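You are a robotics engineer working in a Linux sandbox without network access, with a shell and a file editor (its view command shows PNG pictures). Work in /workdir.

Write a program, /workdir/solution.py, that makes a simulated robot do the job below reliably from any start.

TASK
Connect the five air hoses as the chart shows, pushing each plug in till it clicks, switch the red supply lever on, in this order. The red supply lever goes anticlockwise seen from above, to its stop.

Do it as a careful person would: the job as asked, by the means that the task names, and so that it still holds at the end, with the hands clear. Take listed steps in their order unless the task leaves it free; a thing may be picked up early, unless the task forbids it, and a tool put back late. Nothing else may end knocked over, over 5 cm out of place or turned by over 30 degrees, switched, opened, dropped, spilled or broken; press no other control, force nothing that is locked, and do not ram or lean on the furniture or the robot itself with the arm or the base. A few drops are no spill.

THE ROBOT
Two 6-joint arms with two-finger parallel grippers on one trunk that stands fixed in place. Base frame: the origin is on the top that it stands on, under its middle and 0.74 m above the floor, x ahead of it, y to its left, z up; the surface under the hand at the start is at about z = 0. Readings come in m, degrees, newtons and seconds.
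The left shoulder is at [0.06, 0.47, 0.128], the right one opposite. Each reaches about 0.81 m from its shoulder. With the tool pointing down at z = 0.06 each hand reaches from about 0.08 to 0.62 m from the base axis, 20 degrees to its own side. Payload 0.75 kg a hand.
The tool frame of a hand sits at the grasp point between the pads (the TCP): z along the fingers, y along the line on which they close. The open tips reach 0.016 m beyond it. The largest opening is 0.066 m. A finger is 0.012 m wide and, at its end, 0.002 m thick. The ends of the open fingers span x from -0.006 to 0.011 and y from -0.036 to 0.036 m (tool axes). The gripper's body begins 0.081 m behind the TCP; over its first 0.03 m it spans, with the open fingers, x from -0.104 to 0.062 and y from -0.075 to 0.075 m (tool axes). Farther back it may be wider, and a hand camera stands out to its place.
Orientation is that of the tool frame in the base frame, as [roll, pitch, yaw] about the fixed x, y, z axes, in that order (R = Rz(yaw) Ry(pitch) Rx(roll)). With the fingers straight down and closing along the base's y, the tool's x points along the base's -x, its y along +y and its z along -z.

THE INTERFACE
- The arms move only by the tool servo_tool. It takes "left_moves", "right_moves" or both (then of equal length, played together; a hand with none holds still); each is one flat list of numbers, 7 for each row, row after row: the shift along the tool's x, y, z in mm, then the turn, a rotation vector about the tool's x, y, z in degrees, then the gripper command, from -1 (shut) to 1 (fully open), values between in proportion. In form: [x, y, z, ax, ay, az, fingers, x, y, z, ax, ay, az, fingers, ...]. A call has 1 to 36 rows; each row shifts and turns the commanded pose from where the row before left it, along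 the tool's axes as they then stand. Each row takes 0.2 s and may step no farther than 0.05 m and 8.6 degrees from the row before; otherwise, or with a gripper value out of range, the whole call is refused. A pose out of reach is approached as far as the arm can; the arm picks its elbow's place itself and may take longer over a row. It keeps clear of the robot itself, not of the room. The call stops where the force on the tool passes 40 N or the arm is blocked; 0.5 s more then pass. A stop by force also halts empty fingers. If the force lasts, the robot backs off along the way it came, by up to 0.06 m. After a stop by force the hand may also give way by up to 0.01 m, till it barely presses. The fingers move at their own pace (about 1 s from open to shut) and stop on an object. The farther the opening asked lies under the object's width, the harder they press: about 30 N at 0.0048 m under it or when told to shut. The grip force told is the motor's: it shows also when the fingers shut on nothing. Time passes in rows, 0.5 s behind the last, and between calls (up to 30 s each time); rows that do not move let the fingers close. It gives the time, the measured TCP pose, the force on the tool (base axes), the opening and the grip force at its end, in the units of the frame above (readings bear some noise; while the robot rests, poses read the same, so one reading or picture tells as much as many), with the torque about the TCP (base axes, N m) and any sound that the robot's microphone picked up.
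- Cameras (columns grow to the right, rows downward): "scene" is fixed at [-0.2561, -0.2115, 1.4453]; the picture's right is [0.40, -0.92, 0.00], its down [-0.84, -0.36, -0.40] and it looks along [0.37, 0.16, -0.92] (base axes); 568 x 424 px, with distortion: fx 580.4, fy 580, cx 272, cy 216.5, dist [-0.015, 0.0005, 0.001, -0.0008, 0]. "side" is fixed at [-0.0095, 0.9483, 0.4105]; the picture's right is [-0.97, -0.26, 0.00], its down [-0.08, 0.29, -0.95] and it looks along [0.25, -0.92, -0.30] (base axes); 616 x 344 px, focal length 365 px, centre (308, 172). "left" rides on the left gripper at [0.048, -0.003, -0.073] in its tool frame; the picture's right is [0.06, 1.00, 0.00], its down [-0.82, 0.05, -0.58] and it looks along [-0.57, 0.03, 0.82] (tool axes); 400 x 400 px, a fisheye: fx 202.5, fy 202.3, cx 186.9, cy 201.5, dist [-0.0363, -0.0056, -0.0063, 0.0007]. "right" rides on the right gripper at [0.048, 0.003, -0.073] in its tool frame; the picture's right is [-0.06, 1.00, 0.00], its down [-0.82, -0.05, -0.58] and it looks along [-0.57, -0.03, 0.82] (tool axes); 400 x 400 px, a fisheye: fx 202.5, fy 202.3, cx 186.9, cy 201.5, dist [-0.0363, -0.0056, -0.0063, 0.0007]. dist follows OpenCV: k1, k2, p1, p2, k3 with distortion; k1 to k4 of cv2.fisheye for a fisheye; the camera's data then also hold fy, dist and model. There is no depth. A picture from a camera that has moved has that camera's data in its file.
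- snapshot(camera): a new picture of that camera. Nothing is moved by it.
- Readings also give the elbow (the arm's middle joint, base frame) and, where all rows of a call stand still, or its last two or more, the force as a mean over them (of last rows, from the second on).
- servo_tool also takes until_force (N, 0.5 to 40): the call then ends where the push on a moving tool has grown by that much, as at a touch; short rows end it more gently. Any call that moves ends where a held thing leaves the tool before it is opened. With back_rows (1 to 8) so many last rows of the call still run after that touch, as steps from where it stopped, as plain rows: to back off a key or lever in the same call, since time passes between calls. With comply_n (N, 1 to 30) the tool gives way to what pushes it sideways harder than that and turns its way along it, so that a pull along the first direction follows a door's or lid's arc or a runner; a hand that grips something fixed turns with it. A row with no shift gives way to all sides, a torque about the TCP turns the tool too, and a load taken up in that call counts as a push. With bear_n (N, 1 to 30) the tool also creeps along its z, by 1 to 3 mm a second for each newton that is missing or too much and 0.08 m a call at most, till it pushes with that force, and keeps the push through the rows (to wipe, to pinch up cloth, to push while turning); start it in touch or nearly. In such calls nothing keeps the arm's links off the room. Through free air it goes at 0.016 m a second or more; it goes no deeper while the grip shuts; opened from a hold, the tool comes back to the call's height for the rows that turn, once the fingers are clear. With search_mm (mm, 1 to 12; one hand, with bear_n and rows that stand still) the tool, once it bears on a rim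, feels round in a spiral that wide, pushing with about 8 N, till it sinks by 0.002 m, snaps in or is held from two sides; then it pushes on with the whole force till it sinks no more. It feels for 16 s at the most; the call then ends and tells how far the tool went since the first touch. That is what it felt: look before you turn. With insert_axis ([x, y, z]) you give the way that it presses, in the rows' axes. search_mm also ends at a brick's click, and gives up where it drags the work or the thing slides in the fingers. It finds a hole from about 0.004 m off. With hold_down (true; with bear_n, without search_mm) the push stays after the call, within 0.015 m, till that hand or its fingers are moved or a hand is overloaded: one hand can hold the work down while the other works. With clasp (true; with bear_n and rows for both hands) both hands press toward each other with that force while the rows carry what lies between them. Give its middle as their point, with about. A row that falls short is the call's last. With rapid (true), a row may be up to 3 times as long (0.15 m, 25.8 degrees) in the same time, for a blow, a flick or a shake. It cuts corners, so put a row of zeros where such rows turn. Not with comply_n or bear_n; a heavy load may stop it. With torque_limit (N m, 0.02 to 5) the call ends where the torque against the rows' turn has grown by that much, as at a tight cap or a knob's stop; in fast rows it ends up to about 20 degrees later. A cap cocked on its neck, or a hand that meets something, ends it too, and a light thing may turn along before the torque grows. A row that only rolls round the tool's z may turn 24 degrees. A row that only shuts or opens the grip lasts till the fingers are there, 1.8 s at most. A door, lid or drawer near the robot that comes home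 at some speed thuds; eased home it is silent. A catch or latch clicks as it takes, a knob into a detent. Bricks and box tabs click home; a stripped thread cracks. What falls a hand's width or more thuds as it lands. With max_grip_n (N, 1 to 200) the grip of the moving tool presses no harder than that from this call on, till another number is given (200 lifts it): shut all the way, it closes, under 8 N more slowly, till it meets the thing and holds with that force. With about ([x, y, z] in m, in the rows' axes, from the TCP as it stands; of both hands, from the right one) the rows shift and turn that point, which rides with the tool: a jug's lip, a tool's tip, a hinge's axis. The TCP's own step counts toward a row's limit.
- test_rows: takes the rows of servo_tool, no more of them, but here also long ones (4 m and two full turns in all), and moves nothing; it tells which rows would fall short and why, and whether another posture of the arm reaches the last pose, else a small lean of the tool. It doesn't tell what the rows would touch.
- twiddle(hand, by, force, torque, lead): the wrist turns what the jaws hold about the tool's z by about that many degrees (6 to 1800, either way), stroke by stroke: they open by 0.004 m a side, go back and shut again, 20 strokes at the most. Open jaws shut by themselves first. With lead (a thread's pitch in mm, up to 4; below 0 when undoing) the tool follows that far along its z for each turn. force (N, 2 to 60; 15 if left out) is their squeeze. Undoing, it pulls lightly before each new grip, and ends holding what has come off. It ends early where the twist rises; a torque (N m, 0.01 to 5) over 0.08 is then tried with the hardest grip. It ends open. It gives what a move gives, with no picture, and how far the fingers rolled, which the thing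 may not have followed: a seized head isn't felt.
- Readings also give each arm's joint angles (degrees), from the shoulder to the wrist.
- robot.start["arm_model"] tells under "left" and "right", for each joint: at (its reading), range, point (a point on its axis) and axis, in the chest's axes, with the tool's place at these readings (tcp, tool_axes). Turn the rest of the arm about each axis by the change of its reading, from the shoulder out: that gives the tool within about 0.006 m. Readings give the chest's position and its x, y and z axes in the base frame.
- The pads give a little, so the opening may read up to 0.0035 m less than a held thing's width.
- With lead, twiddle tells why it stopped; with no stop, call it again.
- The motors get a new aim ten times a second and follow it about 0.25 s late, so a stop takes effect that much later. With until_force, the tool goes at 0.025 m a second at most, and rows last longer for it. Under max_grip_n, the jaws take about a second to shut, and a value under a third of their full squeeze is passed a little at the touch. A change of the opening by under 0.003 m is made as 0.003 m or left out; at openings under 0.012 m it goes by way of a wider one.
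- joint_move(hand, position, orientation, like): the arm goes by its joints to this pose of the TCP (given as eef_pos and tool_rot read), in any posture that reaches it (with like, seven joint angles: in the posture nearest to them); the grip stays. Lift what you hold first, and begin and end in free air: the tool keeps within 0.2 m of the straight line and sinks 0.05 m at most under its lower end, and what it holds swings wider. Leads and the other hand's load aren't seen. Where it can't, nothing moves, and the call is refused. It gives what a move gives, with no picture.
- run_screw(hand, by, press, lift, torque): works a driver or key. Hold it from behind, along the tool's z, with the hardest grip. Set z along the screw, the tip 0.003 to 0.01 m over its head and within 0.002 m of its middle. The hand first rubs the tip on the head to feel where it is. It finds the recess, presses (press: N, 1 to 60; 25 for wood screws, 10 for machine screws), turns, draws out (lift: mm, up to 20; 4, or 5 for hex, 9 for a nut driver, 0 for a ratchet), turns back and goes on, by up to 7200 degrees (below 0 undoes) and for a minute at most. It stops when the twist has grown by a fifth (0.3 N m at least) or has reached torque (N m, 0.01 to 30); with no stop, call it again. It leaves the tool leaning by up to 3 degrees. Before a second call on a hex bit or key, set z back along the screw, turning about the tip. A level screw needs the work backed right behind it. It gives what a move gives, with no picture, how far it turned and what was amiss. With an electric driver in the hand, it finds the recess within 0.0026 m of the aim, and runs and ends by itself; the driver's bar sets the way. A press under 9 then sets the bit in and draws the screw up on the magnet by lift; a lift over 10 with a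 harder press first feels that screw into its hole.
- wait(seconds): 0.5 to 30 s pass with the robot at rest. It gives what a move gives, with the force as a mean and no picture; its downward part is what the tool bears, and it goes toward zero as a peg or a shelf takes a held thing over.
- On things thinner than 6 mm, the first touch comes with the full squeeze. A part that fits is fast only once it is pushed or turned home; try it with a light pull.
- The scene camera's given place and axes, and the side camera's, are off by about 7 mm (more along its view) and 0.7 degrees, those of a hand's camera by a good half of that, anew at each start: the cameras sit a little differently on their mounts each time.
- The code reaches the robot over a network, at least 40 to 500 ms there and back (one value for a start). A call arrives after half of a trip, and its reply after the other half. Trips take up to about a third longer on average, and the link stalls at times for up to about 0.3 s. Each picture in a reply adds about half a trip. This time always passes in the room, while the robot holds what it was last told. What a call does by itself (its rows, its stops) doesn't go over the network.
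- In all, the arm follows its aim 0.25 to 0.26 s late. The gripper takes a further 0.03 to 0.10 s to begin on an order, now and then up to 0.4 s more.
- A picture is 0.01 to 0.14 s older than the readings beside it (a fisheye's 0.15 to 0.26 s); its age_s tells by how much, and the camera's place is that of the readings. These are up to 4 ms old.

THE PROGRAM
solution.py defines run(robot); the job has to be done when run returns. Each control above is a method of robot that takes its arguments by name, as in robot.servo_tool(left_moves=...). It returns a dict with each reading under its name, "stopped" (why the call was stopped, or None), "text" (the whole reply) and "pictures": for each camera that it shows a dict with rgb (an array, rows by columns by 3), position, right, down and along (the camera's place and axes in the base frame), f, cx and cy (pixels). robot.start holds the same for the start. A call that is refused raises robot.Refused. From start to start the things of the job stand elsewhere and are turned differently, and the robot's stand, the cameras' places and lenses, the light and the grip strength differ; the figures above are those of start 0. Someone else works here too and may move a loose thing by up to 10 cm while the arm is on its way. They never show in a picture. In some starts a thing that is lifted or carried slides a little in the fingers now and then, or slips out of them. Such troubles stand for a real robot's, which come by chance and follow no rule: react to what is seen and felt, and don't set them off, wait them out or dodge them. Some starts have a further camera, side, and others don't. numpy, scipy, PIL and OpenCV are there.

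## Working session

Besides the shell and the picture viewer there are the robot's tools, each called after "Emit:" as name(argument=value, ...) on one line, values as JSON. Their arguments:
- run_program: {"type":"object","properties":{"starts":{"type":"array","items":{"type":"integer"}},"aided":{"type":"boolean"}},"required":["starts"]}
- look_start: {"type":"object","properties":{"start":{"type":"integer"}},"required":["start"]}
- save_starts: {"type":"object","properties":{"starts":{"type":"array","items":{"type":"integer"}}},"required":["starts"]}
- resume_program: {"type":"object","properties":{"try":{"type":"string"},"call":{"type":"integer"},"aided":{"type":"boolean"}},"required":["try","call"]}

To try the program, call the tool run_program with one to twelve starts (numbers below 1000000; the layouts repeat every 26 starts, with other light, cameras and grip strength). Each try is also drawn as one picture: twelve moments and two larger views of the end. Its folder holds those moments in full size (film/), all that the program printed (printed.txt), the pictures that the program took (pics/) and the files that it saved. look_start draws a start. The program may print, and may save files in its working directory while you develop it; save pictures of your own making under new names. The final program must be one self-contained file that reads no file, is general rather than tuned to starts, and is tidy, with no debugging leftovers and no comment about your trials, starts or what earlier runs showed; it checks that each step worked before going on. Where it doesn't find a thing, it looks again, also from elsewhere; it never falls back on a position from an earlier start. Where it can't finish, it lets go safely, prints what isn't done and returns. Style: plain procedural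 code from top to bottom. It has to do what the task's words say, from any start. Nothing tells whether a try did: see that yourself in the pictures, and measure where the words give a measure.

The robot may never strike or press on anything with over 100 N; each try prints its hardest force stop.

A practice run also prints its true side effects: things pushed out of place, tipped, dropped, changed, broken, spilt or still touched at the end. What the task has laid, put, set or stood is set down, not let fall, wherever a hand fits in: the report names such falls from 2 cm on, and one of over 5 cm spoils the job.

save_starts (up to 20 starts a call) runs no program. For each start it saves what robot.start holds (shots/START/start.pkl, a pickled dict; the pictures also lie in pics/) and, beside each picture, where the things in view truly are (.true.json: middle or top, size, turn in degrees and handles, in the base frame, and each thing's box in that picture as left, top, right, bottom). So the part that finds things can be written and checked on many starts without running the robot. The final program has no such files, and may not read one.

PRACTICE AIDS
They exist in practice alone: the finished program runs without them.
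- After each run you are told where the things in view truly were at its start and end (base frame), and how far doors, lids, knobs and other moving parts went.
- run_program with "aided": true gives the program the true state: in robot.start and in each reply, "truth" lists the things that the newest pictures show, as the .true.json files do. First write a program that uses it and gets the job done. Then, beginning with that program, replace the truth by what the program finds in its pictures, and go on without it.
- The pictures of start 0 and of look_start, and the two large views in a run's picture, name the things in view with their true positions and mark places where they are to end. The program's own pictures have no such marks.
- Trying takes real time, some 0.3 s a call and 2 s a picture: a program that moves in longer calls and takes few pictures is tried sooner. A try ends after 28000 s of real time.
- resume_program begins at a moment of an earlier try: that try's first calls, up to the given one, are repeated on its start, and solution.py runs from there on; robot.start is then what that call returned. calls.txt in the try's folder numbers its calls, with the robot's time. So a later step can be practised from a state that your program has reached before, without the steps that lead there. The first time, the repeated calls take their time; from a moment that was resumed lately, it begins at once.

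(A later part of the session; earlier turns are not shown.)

View /workdir/v/a.png

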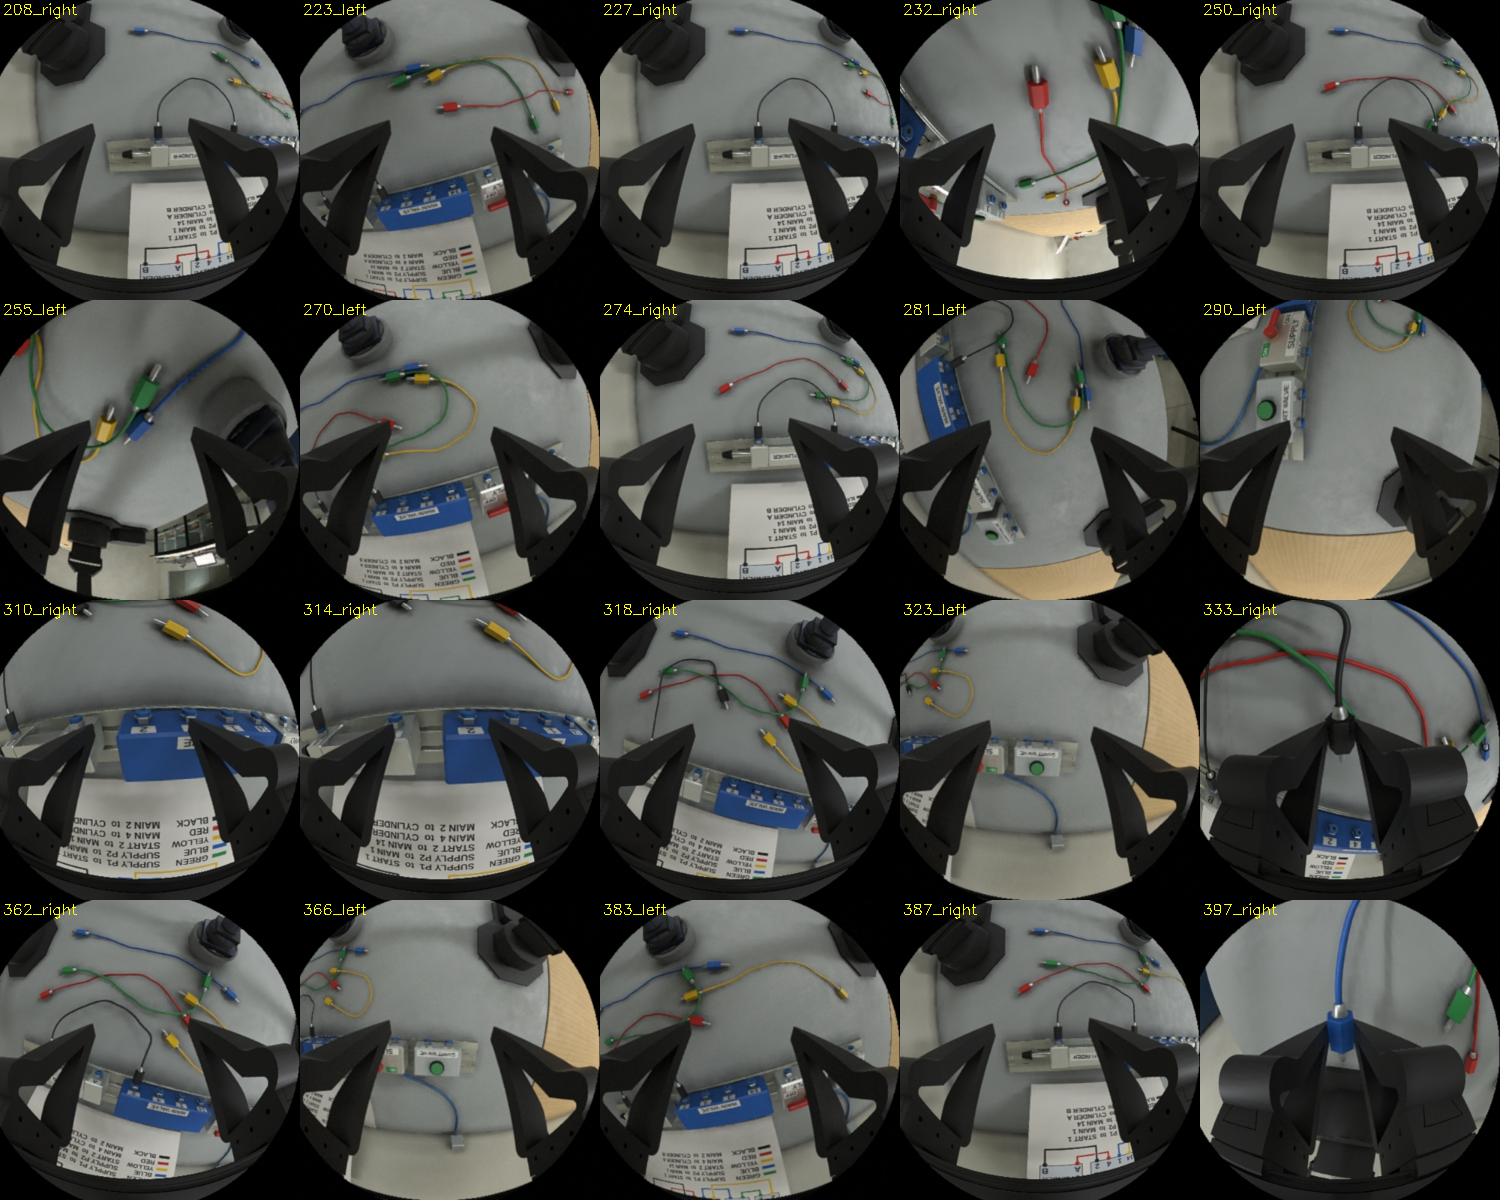

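Emit:
run_program(starts=[312,313,314,316,317,318,319,320,321])

```text
start 312: the program ran to its end; ended at 1050 s after 642 calls; force stops 0; side effects: none; picture: runs/031_start312/film.png
truly, at the start (base frame, m): green air hose middle [0.302, 0.149, 0.003]; green hose plug middle [0.281, 0.33, 0.008], turned 100.0 degrees; green hose plug middle [0.316, -0.033, 0.008], turned -90.0 degrees; blue air hose middle [0.259, -0.111, 0.007]; blue hose plug middle [0.277, 0.071, 0.008], turned 177.0 degrees; blue hose plug middle [0.215, -0.289, 0.008], turned -14.0 degrees; yellow air hose middle [0.125, 0.202, 0.003]; yellow hose plug middle [0.167, 0.38, 0.008], turned 33.0 degrees; yellow hose plug middle [0.083, 0.023, 0.008], turned 47.0 degrees; red air hose middle [0.266, 0.301, 0.003]; red hose plug middle [0.271, 0.484, 0.008], turned 57.0 degrees; red hose plug middle [0.261, 0.119, 0.008], turned 42.0 degrees; black air hose middle [0.265, -0.135, 0.003]; black hose plug middle [0.25, 0.046, 0.008], turned 128.0 degrees; black hose plug middle [0.284, -0.315, 0.008], turned 79.0 degrees; red supply lever middle [0.419, 0.155, 0.09], turned to 0.0 degrees (shut 0.0, open 90.0)
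truly, at the end (base frame, m): green air hose middle [0.263, 0.235, 0.024]; green hose plug middle [0.362, 0.264, 0.045], turned -96.0 degrees; green hose plug middle [0.362, 0.194, 0.045], turned -68.0 degrees; blue air hose middle [0.264, 0.088, 0.028]; blue hose plug middle [0.362, 0.144, 0.045], turned 91.0 degrees; blue hose plug middle [0.362, 0.027, 0.045], turned 90.0 degrees; yellow air hose middle [0.284, 0.194, 0.035]; yellow hose plug middle [0.362, 0.309, 0.045], turned 127.0 degrees; yellow hose plug middle [0.362, 0.074, 0.045], turned 113.0 degrees; red air hose middle [0.267, -0.086, 0.036]; red hose plug middle [0.362, -0.019, 0.045], turned -90.0 degrees; red hose plug middle [0.362, -0.139, 0.045], turned -65.0 degrees; black air hose middle [0.274, -0.155, 0.026]; black hose plug middle [0.362, -0.066, 0.045], turned 55.0 degrees; black hose plug middle [0.362, -0.253, 0.045], turned -146.0 degrees; red supply lever middle [0.433, 0.169, 0.09], turned to 90.0 degrees (shut 0.0, open 90.0)
truly, parts that move: red supply lever turns from 0 (shut) to 90 (open) degrees: 0 at the start, 0 to 90 on the way, 90 at the end
The chart says: green START 1 to SUPPLY P1, blue SUPPLY P2 to MAIN 1, yellow START 2 to MAIN 14, red MAIN 4 to CYLINDER A, black MAIN 2 to CYLINDER B
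The green hose has clicked into SUPPLY P1
The green hose has clicked into START 1
The black hose has clicked into MAIN 2
The black hose has clicked into CYLINDER B
The red hose has clicked into CYLINDER A
The red hose has clicked into MAIN 4
The blue hose has clicked into SUPPLY P2
The blue hose has clicked into MAIN 1
The yellow hose has clicked into START 2
The yellow hose has clicked into MAIN 14
All five hoses are connected and the supply is on.

start 313: the program ran to its end; ended at 1070 s after 678 calls; force stops 0; side effects: none; picture: runs/031_start313/film.png
truly, at the start (base frame, m): green air hose middle [0.351, 0.288, 0.003]; green hose plug middle [0.354, 0.471, 0.008], turned 94.0 degrees; green hose plug middle [0.347, 0.105, 0.008], turned 37.0 degrees; blue air hose middle [0.082, -0.136, 0.003]; blue hose plug middle [0.098, 0.047, 0.008], turned 62.0 degrees; blue hose plug middle [0.066, -0.318, 0.008], turned 32.0 degrees; yellow air hose middle [0.212, 0.14, 0.003]; yellow hose plug middle [0.205, 0.323, 0.008], turned 49.0 degrees; yellow hose plug middle [0.219, -0.043, 0.008], turned 62.0 degrees; red air hose middle [0.315, 0.219, 0.003]; red hose plug middle [0.316, 0.402, 0.008], turned 59.0 degrees; red hose plug middle [0.314, 0.036, 0.008], turned 44.0 degrees; black air hose middle [0.228, -0.188, 0.003]; black hose plug middle [0.167, -0.015, 0.008], turned 114.0 degrees; black hose plug middle [0.289, -0.36, 0.008], turned 57.0 degrees; red supply lever middle [0.419, 0.155, 0.09], turned to 0.0 degrees (shut 0.0, open 90.0)
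truly, at the end (base frame, m): green air hose middle [0.263, 0.234, 0.024]; green hose plug middle [0.362, 0.264, 0.045], turned 63.0 degrees; green hose plug middle [0.362, 0.194, 0.045], turned 103.0 degrees; blue air hose middle [0.265, 0.09, 0.027]; blue hose plug middle [0.362, 0.144, 0.045], turned 90.0 degrees; blue hose plug middle [0.362, 0.027, 0.045], turned 93.0 degrees; yellow air hose middle [0.284, 0.195, 0.035]; yellow hose plug middle [0.362, 0.309, 0.045], turned -128.0 degrees; yellow hose plug middle [0.362, 0.074, 0.045], turned 148.0 degrees; red air hose middle [0.266, -0.073, 0.026]; red hose plug middle [0.362, -0.019, 0.045], turned 92.0 degrees; red hose plug middle [0.362, -0.139, 0.045], turned 89.0 degrees; black air hose middle [0.274, -0.156, 0.026]; black hose plug middle [0.362, -0.066, 0.045], turned -91.0 degrees; black hose plug middle [0.362, -0.253, 0.045], turned -60.0 degrees; red supply lever middle [0.433, 0.169, 0.09], turned to 90.0 degrees (shut 0.0, open 90.0)
truly, parts that move: red supply lever turns from 0 (shut) to 90 (open) degrees: 0 at the start, 0 to 90 on the way, 90 at the end
The chart says: green START 1 to SUPPLY P1, blue SUPPLY P2 to MAIN 1, yellow START 2 to MAIN 14, red MAIN 4 to CYLINDER A, black MAIN 2 to CYLINDER B
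The black hose has clicked into MAIN 2
The black hose has clicked into CYLINDER B
The red hose has clicked into CYLINDER A
The red hose has clicked into MAIN 4
The green hose has clicked into START 1
The green hose has clicked into SUPPLY P1
The blue hose has clicked into SUPPLY P2
The blue hose has clicked into MAIN 1
The yellow hose has clicked into START 2
The yellow hose has clicked into MAIN 14
All five hoses are connected and the supply is on.

start 314: the program ran to its end; ended at 1177 s after 644 calls; force stops 0; side effects: none; picture: runs/031_start314/film.png
truly, at the start (base frame, m): green air hose middle [0.301, 0.303, 0.003]; green hose plug middle [0.348, 0.479, 0.008], turned 151.0 degrees; green hose plug middle [0.274, 0.122, 0.008], turned 1.0 degrees; blue air hose middle [0.23, -0.152, 0.003]; blue hose plug middle [0.277, 0.025, 0.008], turned 52.0 degrees; blue hose plug middle [0.182, -0.329, 0.008], turned 22.0 degrees; yellow air hose middle [0.058, 0.147, 0.003]; yellow hose plug middle [0.042, 0.329, 0.008], turned 52.0 degrees; yellow hose plug middle [0.074, -0.035, 0.008], turned 65.0 degrees; red air hose middle [0.247, 0.218, 0.003]; red hose plug middle [0.293, 0.396, 0.008], turned 49.0 degrees; red hose plug middle [0.206, 0.04, 0.008], turned 20.0 degrees; black air hose middle [0.267, -0.282, 0.003]; black hose plug middle [0.267, -0.099, 0.008], turned 95.0 degrees; black hose plug middle [0.265, -0.465, 0.008], turned 37.0 degrees; red supply lever middle [0.369, 0.155, 0.09], turned to 0.0 degrees (shut 0.0, open 90.0)
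truly, at the end (base frame, m): green air hose middle [0.213, 0.233, 0.025]; green hose plug middle [0.312, 0.264, 0.045], turned 95.0 degrees; green hose plug middle [0.312, 0.194, 0.045], turned 106.0 degrees; blue air hose middle [0.216, 0.094, 0.025]; blue hose plug middle [0.312, 0.144, 0.045], turned -90.0 degrees; blue hose plug middle [0.312, 0.027, 0.045], turned 90.0 degrees; yellow air hose middle [0.234, 0.192, 0.035]; yellow hose plug middle [0.312, 0.309, 0.045], turned 90.0 degrees; yellow hose plug middle [0.312, 0.074, 0.045], turned -91.0 degrees; red air hose middle [0.216, -0.066, 0.028]; red hose plug middle [0.312, -0.019, 0.045], turned -88.0 degrees; red hose plug middle [0.312, -0.139, 0.045], turned -167.0 degrees; black air hose middle [0.223, -0.155, 0.028]; black hose plug middle [0.312, -0.066, 0.045], turned 95.0 degrees; black hose plug middle [0.312, -0.253, 0.045], turned -87.0 degrees; red supply lever middle [0.383, 0.169, 0.09], turned to 90.0 degrees (shut 0.0, open 90.0)
truly, parts that move: red supply lever turns from 0 (shut) to 90 (open) degrees: 0 at the start, 0 to 90 on the way, 90 at the end
The chart says: green START 1 to SUPPLY P1, blue SUPPLY P2 to MAIN 1, yellow START 2 to MAIN 14, red MAIN 4 to CYLINDER A, black MAIN 2 to CYLINDER B
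The green hose has clicked into START 1
The green hose has clicked into SUPPLY P1
The blue hose has clicked into SUPPLY P2
The blue hose has clicked into MAIN 1
The black hose has clicked into MAIN 2
The black hose has clicked into CYLINDER B
The red hose has clicked into MAIN 4
The red hose has clicked into CYLINDER A
The yellow hose has clicked into START 2
The yellow hose has clicked into MAIN 14
All five hoses are connected and the supply is on.

start 316: the program ran to its end; ended at 1471 s after 793 calls; force stops 0; side effects: none; picture: runs/031_start316/film.png
truly, at the start (base frame, m): green air hose middle [0.307, 0.179, 0.003]; green hose plug middle [0.299, 0.362, 0.008], turned 120.0 degrees; green hose plug middle [0.314, -0.004, 0.008], turned 23.0 degrees; blue air hose middle [0.075, -0.12, 0.003]; blue hose plug middle [0.054, 0.062, 0.008], turned 73.0 degrees; blue hose plug middle [0.097, -0.302, 0.008], turned 43.0 degrees; yellow air hose middle [0.205, 0.31, 0.003]; yellow hose plug middle [0.205, 0.493, 0.008], turned 46.0 degrees; yellow hose plug middle [0.205, 0.127, 0.008], turned 60.0 degrees; red air hose middle [0.342, 0.305, 0.003]; red hose plug middle [0.35, 0.488, 0.008], turned 67.0 degrees; red hose plug middle [0.354, 0.123, 0.008], turned 26.0 degrees; black air hose middle [0.224, -0.239, 0.003]; black hose plug middle [0.237, -0.056, 0.008], turned 91.0 degrees; black hose plug middle [0.211, -0.421, 0.008], turned 34.0 degrees; red supply lever middle [0.419, 0.155, 0.09], turned to 0.0 degrees (shut 0.0, open 90.0)
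truly, at the end (base frame, m): green air hose middle [0.263, 0.235, 0.024]; green hose plug middle [0.362, 0.264, 0.045], turned 36.0 degrees; green hose plug middle [0.362, 0.194, 0.045], turned 82.0 degrees; blue air hose middle [0.264, 0.092, 0.03]; blue hose plug middle [0.362, 0.144, 0.045], turned -97.0 degrees; blue hose plug middle [0.362, 0.027, 0.045], turned 101.0 degrees; yellow air hose middle [0.285, 0.194, 0.034]; yellow hose plug middle [0.362, 0.309, 0.045], turned 91.0 degrees; yellow hose plug middle [0.362, 0.074, 0.045], turned 89.0 degrees; red air hose middle [0.269, -0.073, 0.03]; red hose plug middle [0.362, -0.139, 0.045], turned -90.0 degrees; red hose plug middle [0.362, -0.019, 0.045], turned -91.0 degrees; black air hose middle [0.272, -0.155, 0.03]; black hose plug middle [0.362, -0.066, 0.045], turned 96.0 degrees; black hose plug middle [0.362, -0.253, 0.045], turned 90.0 degrees; red supply lever middle [0.433, 0.169, 0.09], turned to 90.0 degrees (shut 0.0, open 90.0)
truly, parts that move: red supply lever turns from 0 (shut) to 90 (open) degrees: 0 at the start, 0 to 90 on the way, 90 at the end
The chart says: green START 1 to SUPPLY P1, blue SUPPLY P2 to MAIN 1, yellow START 2 to MAIN 14, red MAIN 4 to CYLINDER A, black MAIN 2 to CYLINDER B
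The black hose has clicked into CYLINDER B
The black hose has clicked into MAIN 2
The red hose has clicked into MAIN 4
The red hose has clicked into CYLINDER A
The green hose has clicked into SUPPLY P1
The green hose has clicked into START 1
The yellow hose has clicked into START 2
The yellow hose has clicked into MAIN 14
The blue hose has clicked into SUPPLY P2
The blue hose has clicked into MAIN 1
All five hoses are connected and the supply is on.

start 317: the program ran to its end; ended at 1239 s after 789 calls; force stops 0; side effects: none; picture: runs/031_start317/film.png
truly, at the start (base frame, m): green air hose middle [0.303, 0.268, 0.003]; green hose plug middle [0.281, 0.45, 0.008], turned 136.0 degrees; green hose plug middle [0.324, 0.087, 0.008], turned 135.0 degrees; blue air hose middle [0.122, -0.114, 0.003]; blue hose plug middle [0.123, 0.069, 0.008], turned 66.0 degrees; blue hose plug middle [0.12, -0.297, 0.008], turned 36.0 degrees; yellow air hose middle [0.166, 0.13, 0.003]; yellow hose plug middle [0.182, 0.312, 0.008], turned 41.0 degrees; yellow hose plug middle [0.15, -0.052, 0.008], turned 55.0 degrees; red air hose middle [0.301, 0.184, 0.004]; red hose plug middle [0.305, 0.367, 0.008], turned 90.0 degrees; red hose plug middle [0.297, 0.001, 0.008], turned 46.0 degrees; black air hose middle [0.324, -0.205, 0.003]; black hose plug middle [0.341, -0.023, 0.008], turned 90.0 degrees; black hose plug middle [0.306, -0.387, 0.008], turned 32.0 degrees; red supply lever middle [0.419, 0.155, 0.09], turned to 0.0 degrees (shut 0.0, open 90.0)
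truly, at the end (base frame, m): green air hose middle [0.263, 0.231, 0.026]; green hose plug middle [0.362, 0.264, 0.045], turned 90.0 degrees; green hose plug middle [0.362, 0.194, 0.045], turned 90.0 degrees; blue air hose middle [0.265, 0.092, 0.026]; blue hose plug middle [0.362, 0.144, 0.045], turned -179.0 degrees; blue hose plug middle [0.362, 0.027, 0.045], turned -81.0 degrees; yellow air hose middle [0.283, 0.194, 0.037]; yellow hose plug middle [0.362, 0.309, 0.045], turned 98.0 degrees; yellow hose plug middle [0.362, 0.074, 0.045], turned 60.0 degrees; red air hose middle [0.265, -0.071, 0.028]; red hose plug middle [0.362, -0.019, 0.045], turned 72.0 degrees; red hose plug middle [0.362, -0.139, 0.045], turned 85.0 degrees; black air hose middle [0.273, -0.155, 0.027]; black hose plug middle [0.362, -0.066, 0.045], turned 94.0 degrees; black hose plug middle [0.362, -0.253, 0.045], turned 140.0 degrees; red supply lever middle [0.433, 0.169, 0.09], turned to 90.0 degrees (shut 0.0, open 90.0)
truly, parts that move: red supply lever turns from 0 (shut) to 90 (open) degrees: 0 at the start, 0 to 90 on the way, 90 at the end
The chart says: green START 1 to SUPPLY P1, blue SUPPLY P2 to MAIN 1, yellow START 2 to MAIN 14, red MAIN 4 to CYLINDER A, black MAIN 2 to CYLINDER B
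The black hose has clicked into MAIN 2
The black hose has clicked into CYLINDER B
The red hose has clicked into CYLINDER A
The red hose has clicked into MAIN 4
The green hose has clicked into START 1
The green hose has clicked into SUPPLY P1
The blue hose has clicked into MAIN 1
The blue hose has clicked into SUPPLY P2
The yellow hose has clicked into START 2
The yellow hose has clicked into MAIN 14
All five hoses are connected and the supply is on.

start 318: the program ran to its end; ended at 1416 s after 711 calls; force stops 0; side effects: none; picture: runs/031_start318/film.png
truly, at the start (base frame, m): green air hose middle [0.359, 0.319, 0.003]; green hose plug middle [0.398, 0.498, 0.008], turned 83.0 degrees; green hose plug middle [0.321, 0.14, 0.008], turned 25.0 degrees; blue air hose middle [0.136, -0.186, 0.003]; blue hose plug middle [0.112, -0.005, 0.008], turned 74.0 degrees; blue hose plug middle [0.16, -0.367, 0.008], turned 44.0 degrees; yellow air hose middle [0.233, 0.291, 0.003]; yellow hose plug middle [0.287, 0.466, 0.008], turned 29.0 degrees; yellow hose plug middle [0.18, 0.116, 0.008], turned 43.0 degrees; red air hose middle [0.272, 0.174, 0.003]; red hose plug middle [0.327, 0.348, 0.008], turned 42.0 degrees; red hose plug middle [0.216, 0.0, 0.008], turned 27.0 degrees; black air hose middle [0.291, -0.153, 0.003]; black hose plug middle [0.333, 0.025, 0.008], turned 82.0 degrees; black hose plug middle [0.248, -0.331, 0.008], turned 24.0 degrees; red supply lever middle [0.419, 0.155, 0.09], turned to 0.0 degrees (shut 0.0, open 90.0)
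truly, at the end (base frame, m): green air hose middle [0.263, 0.233, 0.024]; green hose plug middle [0.362, 0.264, 0.045], turned 79.0 degrees; green hose plug middle [0.362, 0.194, 0.045], turned -29.0 degrees; blue air hose middle [0.265, 0.092, 0.026]; blue hose plug middle [0.362, 0.144, 0.045], turned -94.0 degrees; blue hose plug middle [0.362, 0.027, 0.045], turned -112.0 degrees; yellow air hose middle [0.284, 0.195, 0.035]; yellow hose plug middle [0.362, 0.309, 0.045], turned -86.0 degrees; yellow hose plug middle [0.362, 0.074, 0.045], turned 108.0 degrees; red air hose middle [0.265, -0.076, 0.027]; red hose plug middle [0.362, -0.019, 0.045], turned 90.0 degrees; red hose plug middle [0.362, -0.139, 0.045], turned 89.0 degrees; black air hose middle [0.273, -0.154, 0.029]; black hose plug middle [0.362, -0.066, 0.045], turned -91.0 degrees; black hose plug middle [0.362, -0.253, 0.045], turned 151.0 degrees; red supply lever middle [0.433, 0.169, 0.09], turned to 90.0 degrees (shut 0.0, open 90.0)
truly, parts that move: red supply lever turns from 0 (shut) to 90 (open) degrees: 0 at the start, 0 to 90 on the way, 90 at the end
The chart says: green START 1 to SUPPLY P1, blue SUPPLY P2 to MAIN 1, yellow START 2 to MAIN 14, red MAIN 4 to CYLINDER A, black MAIN 2 to CYLINDER B
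The black hose has clicked into MAIN 2
The black hose has clicked into CYLINDER B
The red hose has clicked into CYLINDER A
The red hose has clicked into MAIN 4
The green hose has clicked into START 1
The green hose has clicked into SUPPLY P1
The blue hose has clicked into MAIN 1
The blue hose has clicked into SUPPLY P2
The yellow hose has clicked into START 2
The yellow hose has clicked into MAIN 14
All five hoses are connected and the supply is on.

start 319: the program ran to its end; ended at 1178 s after 697 calls; force stops 0; side effects: none; picture: runs/031_start319/film.png
truly, at the start (base frame, m): green air hose middle [0.357, 0.269, 0.003]; green hose plug middle [0.387, 0.45, 0.008], turned -56.0 degrees; green hose plug middle [0.329, 0.088, 0.008], turned -76.0 degrees; blue air hose middle [0.179, -0.108, 0.003]; blue hose plug middle [0.127, 0.067, 0.008], turned 83.0 degrees; blue hose plug middle [0.23, -0.284, 0.008], turned 53.0 degrees; yellow air hose middle [0.2, 0.158, 0.003]; yellow hose plug middle [0.208, 0.341, 0.008], turned 42.0 degrees; yellow hose plug middle [0.191, -0.025, 0.008], turned 56.0 degrees; red air hose middle [0.257, 0.233, 0.003]; red hose plug middle [0.294, 0.412, 0.008], turned 48.0 degrees; red hose plug middle [0.22, 0.053, 0.008], turned 33.0 degrees; black air hose middle [0.313, -0.191, 0.003]; black hose plug middle [0.305, -0.008, 0.008], turned 98.0 degrees; black hose plug middle [0.321, -0.374, 0.008], turned 40.0 degrees; red supply lever middle [0.419, 0.155, 0.09], turned to 0.0 degrees (shut 0.0, open 90.0)
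truly, at the end (base frame, m): green air hose middle [0.264, 0.232, 0.023]; green hose plug middle [0.362, 0.264, 0.045], turned -138.0 degrees; green hose plug middle [0.362, 0.194, 0.045], turned -88.0 degrees; blue air hose middle [0.264, 0.089, 0.028]; blue hose plug middle [0.362, 0.144, 0.045], turned 89.0 degrees; blue hose plug middle [0.362, 0.027, 0.045], turned 86.0 degrees; yellow air hose middle [0.284, 0.192, 0.035]; yellow hose plug middle [0.362, 0.309, 0.045], turned -55.0 degrees; yellow hose plug middle [0.362, 0.074, 0.045], turned 96.0 degrees; red air hose middle [0.265, -0.075, 0.028]; red hose plug middle [0.362, -0.019, 0.045], turned 89.0 degrees; red hose plug middle [0.362, -0.139, 0.045], turned -100.0 degrees; black air hose middle [0.273, -0.156, 0.029]; black hose plug middle [0.362, -0.066, 0.045], turned 92.0 degrees; black hose plug middle [0.362, -0.253, 0.045], turned -122.0 degrees; red supply lever middle [0.433, 0.169, 0.09], turned to 90.0 degrees (shut 0.0, open 90.0)
truly, parts that move: red supply lever turns from 0 (shut) to 90 (open) degrees: 0 at the start, 0 to 90 on the way, 90 at the end
The chart says: green START 1 to SUPPLY P1, blue SUPPLY P2 to MAIN 1, yellow START 2 to MAIN 14, red MAIN 4 to CYLINDER A, black MAIN 2 to CYLINDER B
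The black hose has clicked into CYLINDER B
The black hose has clicked into MAIN 2
The red hose has clicked into CYLINDER A
The red hose has clicked into MAIN 4
The green hose has clicked into START 1
The green hose has clicked into SUPPLY P1
The blue hose has clicked into MAIN 1
The blue hose has clicked into SUPPLY P2
The yellow hose has clicked into MAIN 14
The yellow hose has clicked into START 2
All five hoses are connected and the supply is on.

start 320: the program ran to its end; ended at 1111 s after 628 calls; force stops 0; side effects: none; picture: runs/031_start320/film.png
truly, at the start (base frame, m): green air hose middle [0.296, 0.268, 0.003]; green hose plug middle [0.286, 0.451, 0.008], turned 113.0 degrees; green hose plug middle [0.306, 0.085, 0.008], turned 37.0 degrees; blue air hose middle [0.156, -0.121, 0.003]; blue hose plug middle [0.111, 0.056, 0.008], turned 86.0 degrees; blue hose plug middle [0.204, -0.297, 0.008], turned 61.0 degrees; yellow air hose middle [0.132, 0.098, 0.003]; yellow hose plug middle [0.107, 0.278, 0.008], turned 38.0 degrees; yellow hose plug middle [0.189, -0.075, 0.008], turned 57.0 degrees; red air hose middle [0.273, 0.113, 0.004]; red hose plug middle [0.326, 0.288, 0.008], turned 72.0 degrees; red hose plug middle [0.221, -0.063, 0.008], turned 120.0 degrees; black air hose middle [0.299, -0.23, 0.003]; black hose plug middle [0.278, -0.049, 0.008], turned 102.0 degrees; black hose plug middle [0.32, -0.412, 0.008], turned 44.0 degrees; red supply lever middle [0.419, 0.155, 0.09], turned to 0.0 degrees (shut 0.0, open 90.0)
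truly, at the end (base frame, m): green air hose middle [0.263, 0.234, 0.024]; green hose plug middle [0.362, 0.264, 0.045], turned -97.0 degrees; green hose plug middle [0.362, 0.194, 0.045], turned 88.0 degrees; blue air hose middle [0.265, 0.091, 0.027]; blue hose plug middle [0.362, 0.144, 0.045], turned 90.0 degrees; blue hose plug middle [0.362, 0.027, 0.045], turned 90.0 degrees; yellow air hose middle [0.284, 0.194, 0.035]; yellow hose plug middle [0.362, 0.309, 0.045], turned -67.0 degrees; yellow hose plug middle [0.362, 0.074, 0.045], turned 75.0 degrees; red air hose middle [0.265, -0.073, 0.027]; red hose plug middle [0.362, -0.019, 0.045], turned 89.0 degrees; red hose plug middle [0.362, -0.139, 0.045], turned -94.0 degrees; black air hose middle [0.273, -0.157, 0.029]; black hose plug middle [0.362, -0.066, 0.045], turned 93.0 degrees; black hose plug middle [0.362, -0.253, 0.045], turned -85.0 degrees; red supply lever middle [0.433, 0.169, 0.09], turned to 90.0 degrees (shut 0.0, open 90.0)
truly, parts that move: red supply lever turns from 0 (shut) to 90 (open) degrees: 0 at the start, 0 to 90 on the way, 90 at the end
The chart says: green START 1 to SUPPLY P1, blue SUPPLY P2 to MAIN 1, yellow START 2 to MAIN 14, red MAIN 4 to CYLINDER A, black MAIN 2 to CYLINDER B
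The black hose has clicked into CYLINDER B
The black hose has clicked into MAIN 2
The red hose has clicked into CYLINDER A
The red hose has clicked into MAIN 4
The green hose has clicked into START 1
The green hose has clicked into SUPPLY P1
The blue hose has clicked into SUPPLY P2
The blue hose has clicked into MAIN 1
The yellow hose has clicked into START 2
The yellow hose has clicked into MAIN 14
All five hoses are connected and the supply is on.

start 321: the program ran to its end; ended at 1664 s after 920 calls; force stops 0; side effects: none; picture: runs/031_start321/film.png
truly, at the start (base frame, m): green air hose middle [0.309, 0.304, 0.003]; green hose plug middle [0.291, 0.487, 0.008], turned 101.0 degrees; green hose plug middle [0.326, 0.122, 0.008], turned 43.0 degrees; blue air hose middle [0.122, -0.162, 0.003]; blue hose plug middle [0.089, 0.018, 0.008], turned 77.0 degrees; blue hose plug middle [0.155, -0.342, 0.008], turned 47.0 degrees; yellow air hose middle [0.168, 0.201, 0.003]; yellow hose plug middle [0.172, 0.384, 0.008], turned 44.0 degrees; yellow hose plug middle [0.165, 0.018, 0.008], turned 57.0 degrees; red air hose middle [0.149, 0.135, 0.003]; red hose plug middle [0.143, 0.318, 0.008], turned 61.0 degrees; red hose plug middle [0.155, -0.048, 0.008], turned 46.0 degrees; black air hose middle [0.229, -0.233, 0.003]; black hose plug middle [0.245, -0.05, 0.008], turned 90.0 degrees; black hose plug middle [0.213, -0.415, 0.008], turned 33.0 degrees; red supply lever middle [0.419, 0.155, 0.09], turned to 0.0 degrees (shut 0.0, open 90.0)
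truly, at the end (base frame, m): green air hose middle [0.263, 0.237, 0.024]; green hose plug middle [0.362, 0.264, 0.045], turned -90.0 degrees; green hose plug middle [0.362, 0.194, 0.045], turned 72.0 degrees; blue air hose middle [0.265, 0.093, 0.027]; blue hose plug middle [0.362, 0.144, 0.045], turned 23.0 degrees; blue hose plug middle [0.362, 0.027, 0.045], turned 85.0 degrees; yellow air hose middle [0.285, 0.194, 0.034]; yellow hose plug middle [0.362, 0.309, 0.045], turned -65.0 degrees; yellow hose plug middle [0.362, 0.074, 0.045], turned -88.0 degrees; red air hose middle [0.266, -0.071, 0.027]; red hose plug middle [0.362, -0.019, 0.045], turned -89.0 degrees; red hose plug middle [0.362, -0.139, 0.045], turned 39.0 degrees; black air hose middle [0.272, -0.157, 0.029]; black hose plug middle [0.362, -0.066, 0.045], turned 90.0 degrees; black hose plug middle [0.362, -0.253, 0.045], turned 90.0 degrees; red supply lever middle [0.433, 0.169, 0.09], turned to 90.0 degrees (shut 0.0, open 90.0)
truly, parts that move: red supply lever turns from 0 (shut) to 90 (open) degrees: 0 at the start, 0 to 90 on the way, 90 at the end
The chart says: green START 1 to SUPPLY P1, blue SUPPLY P2 to MAIN 1, yellow START 2 to MAIN 14, red MAIN 4 to CYLINDER A, black MAIN 2 to CYLINDER B
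The black hose has clicked into CYLINDER B
The black hose has clicked into MAIN 2
The red hose has clicked into MAIN 4
The red hose has clicked into CYLINDER A
The green hose has clicked into SUPPLY P1
The green hose has clicked into START 1
The yellow hose has clicked into START 2
The yellow hose has clicked into MAIN 14
The blue hose has clicked into MAIN 1
The blue hose has clicked into SUPPLY P2
All five hoses are connected and the supply is on.
```

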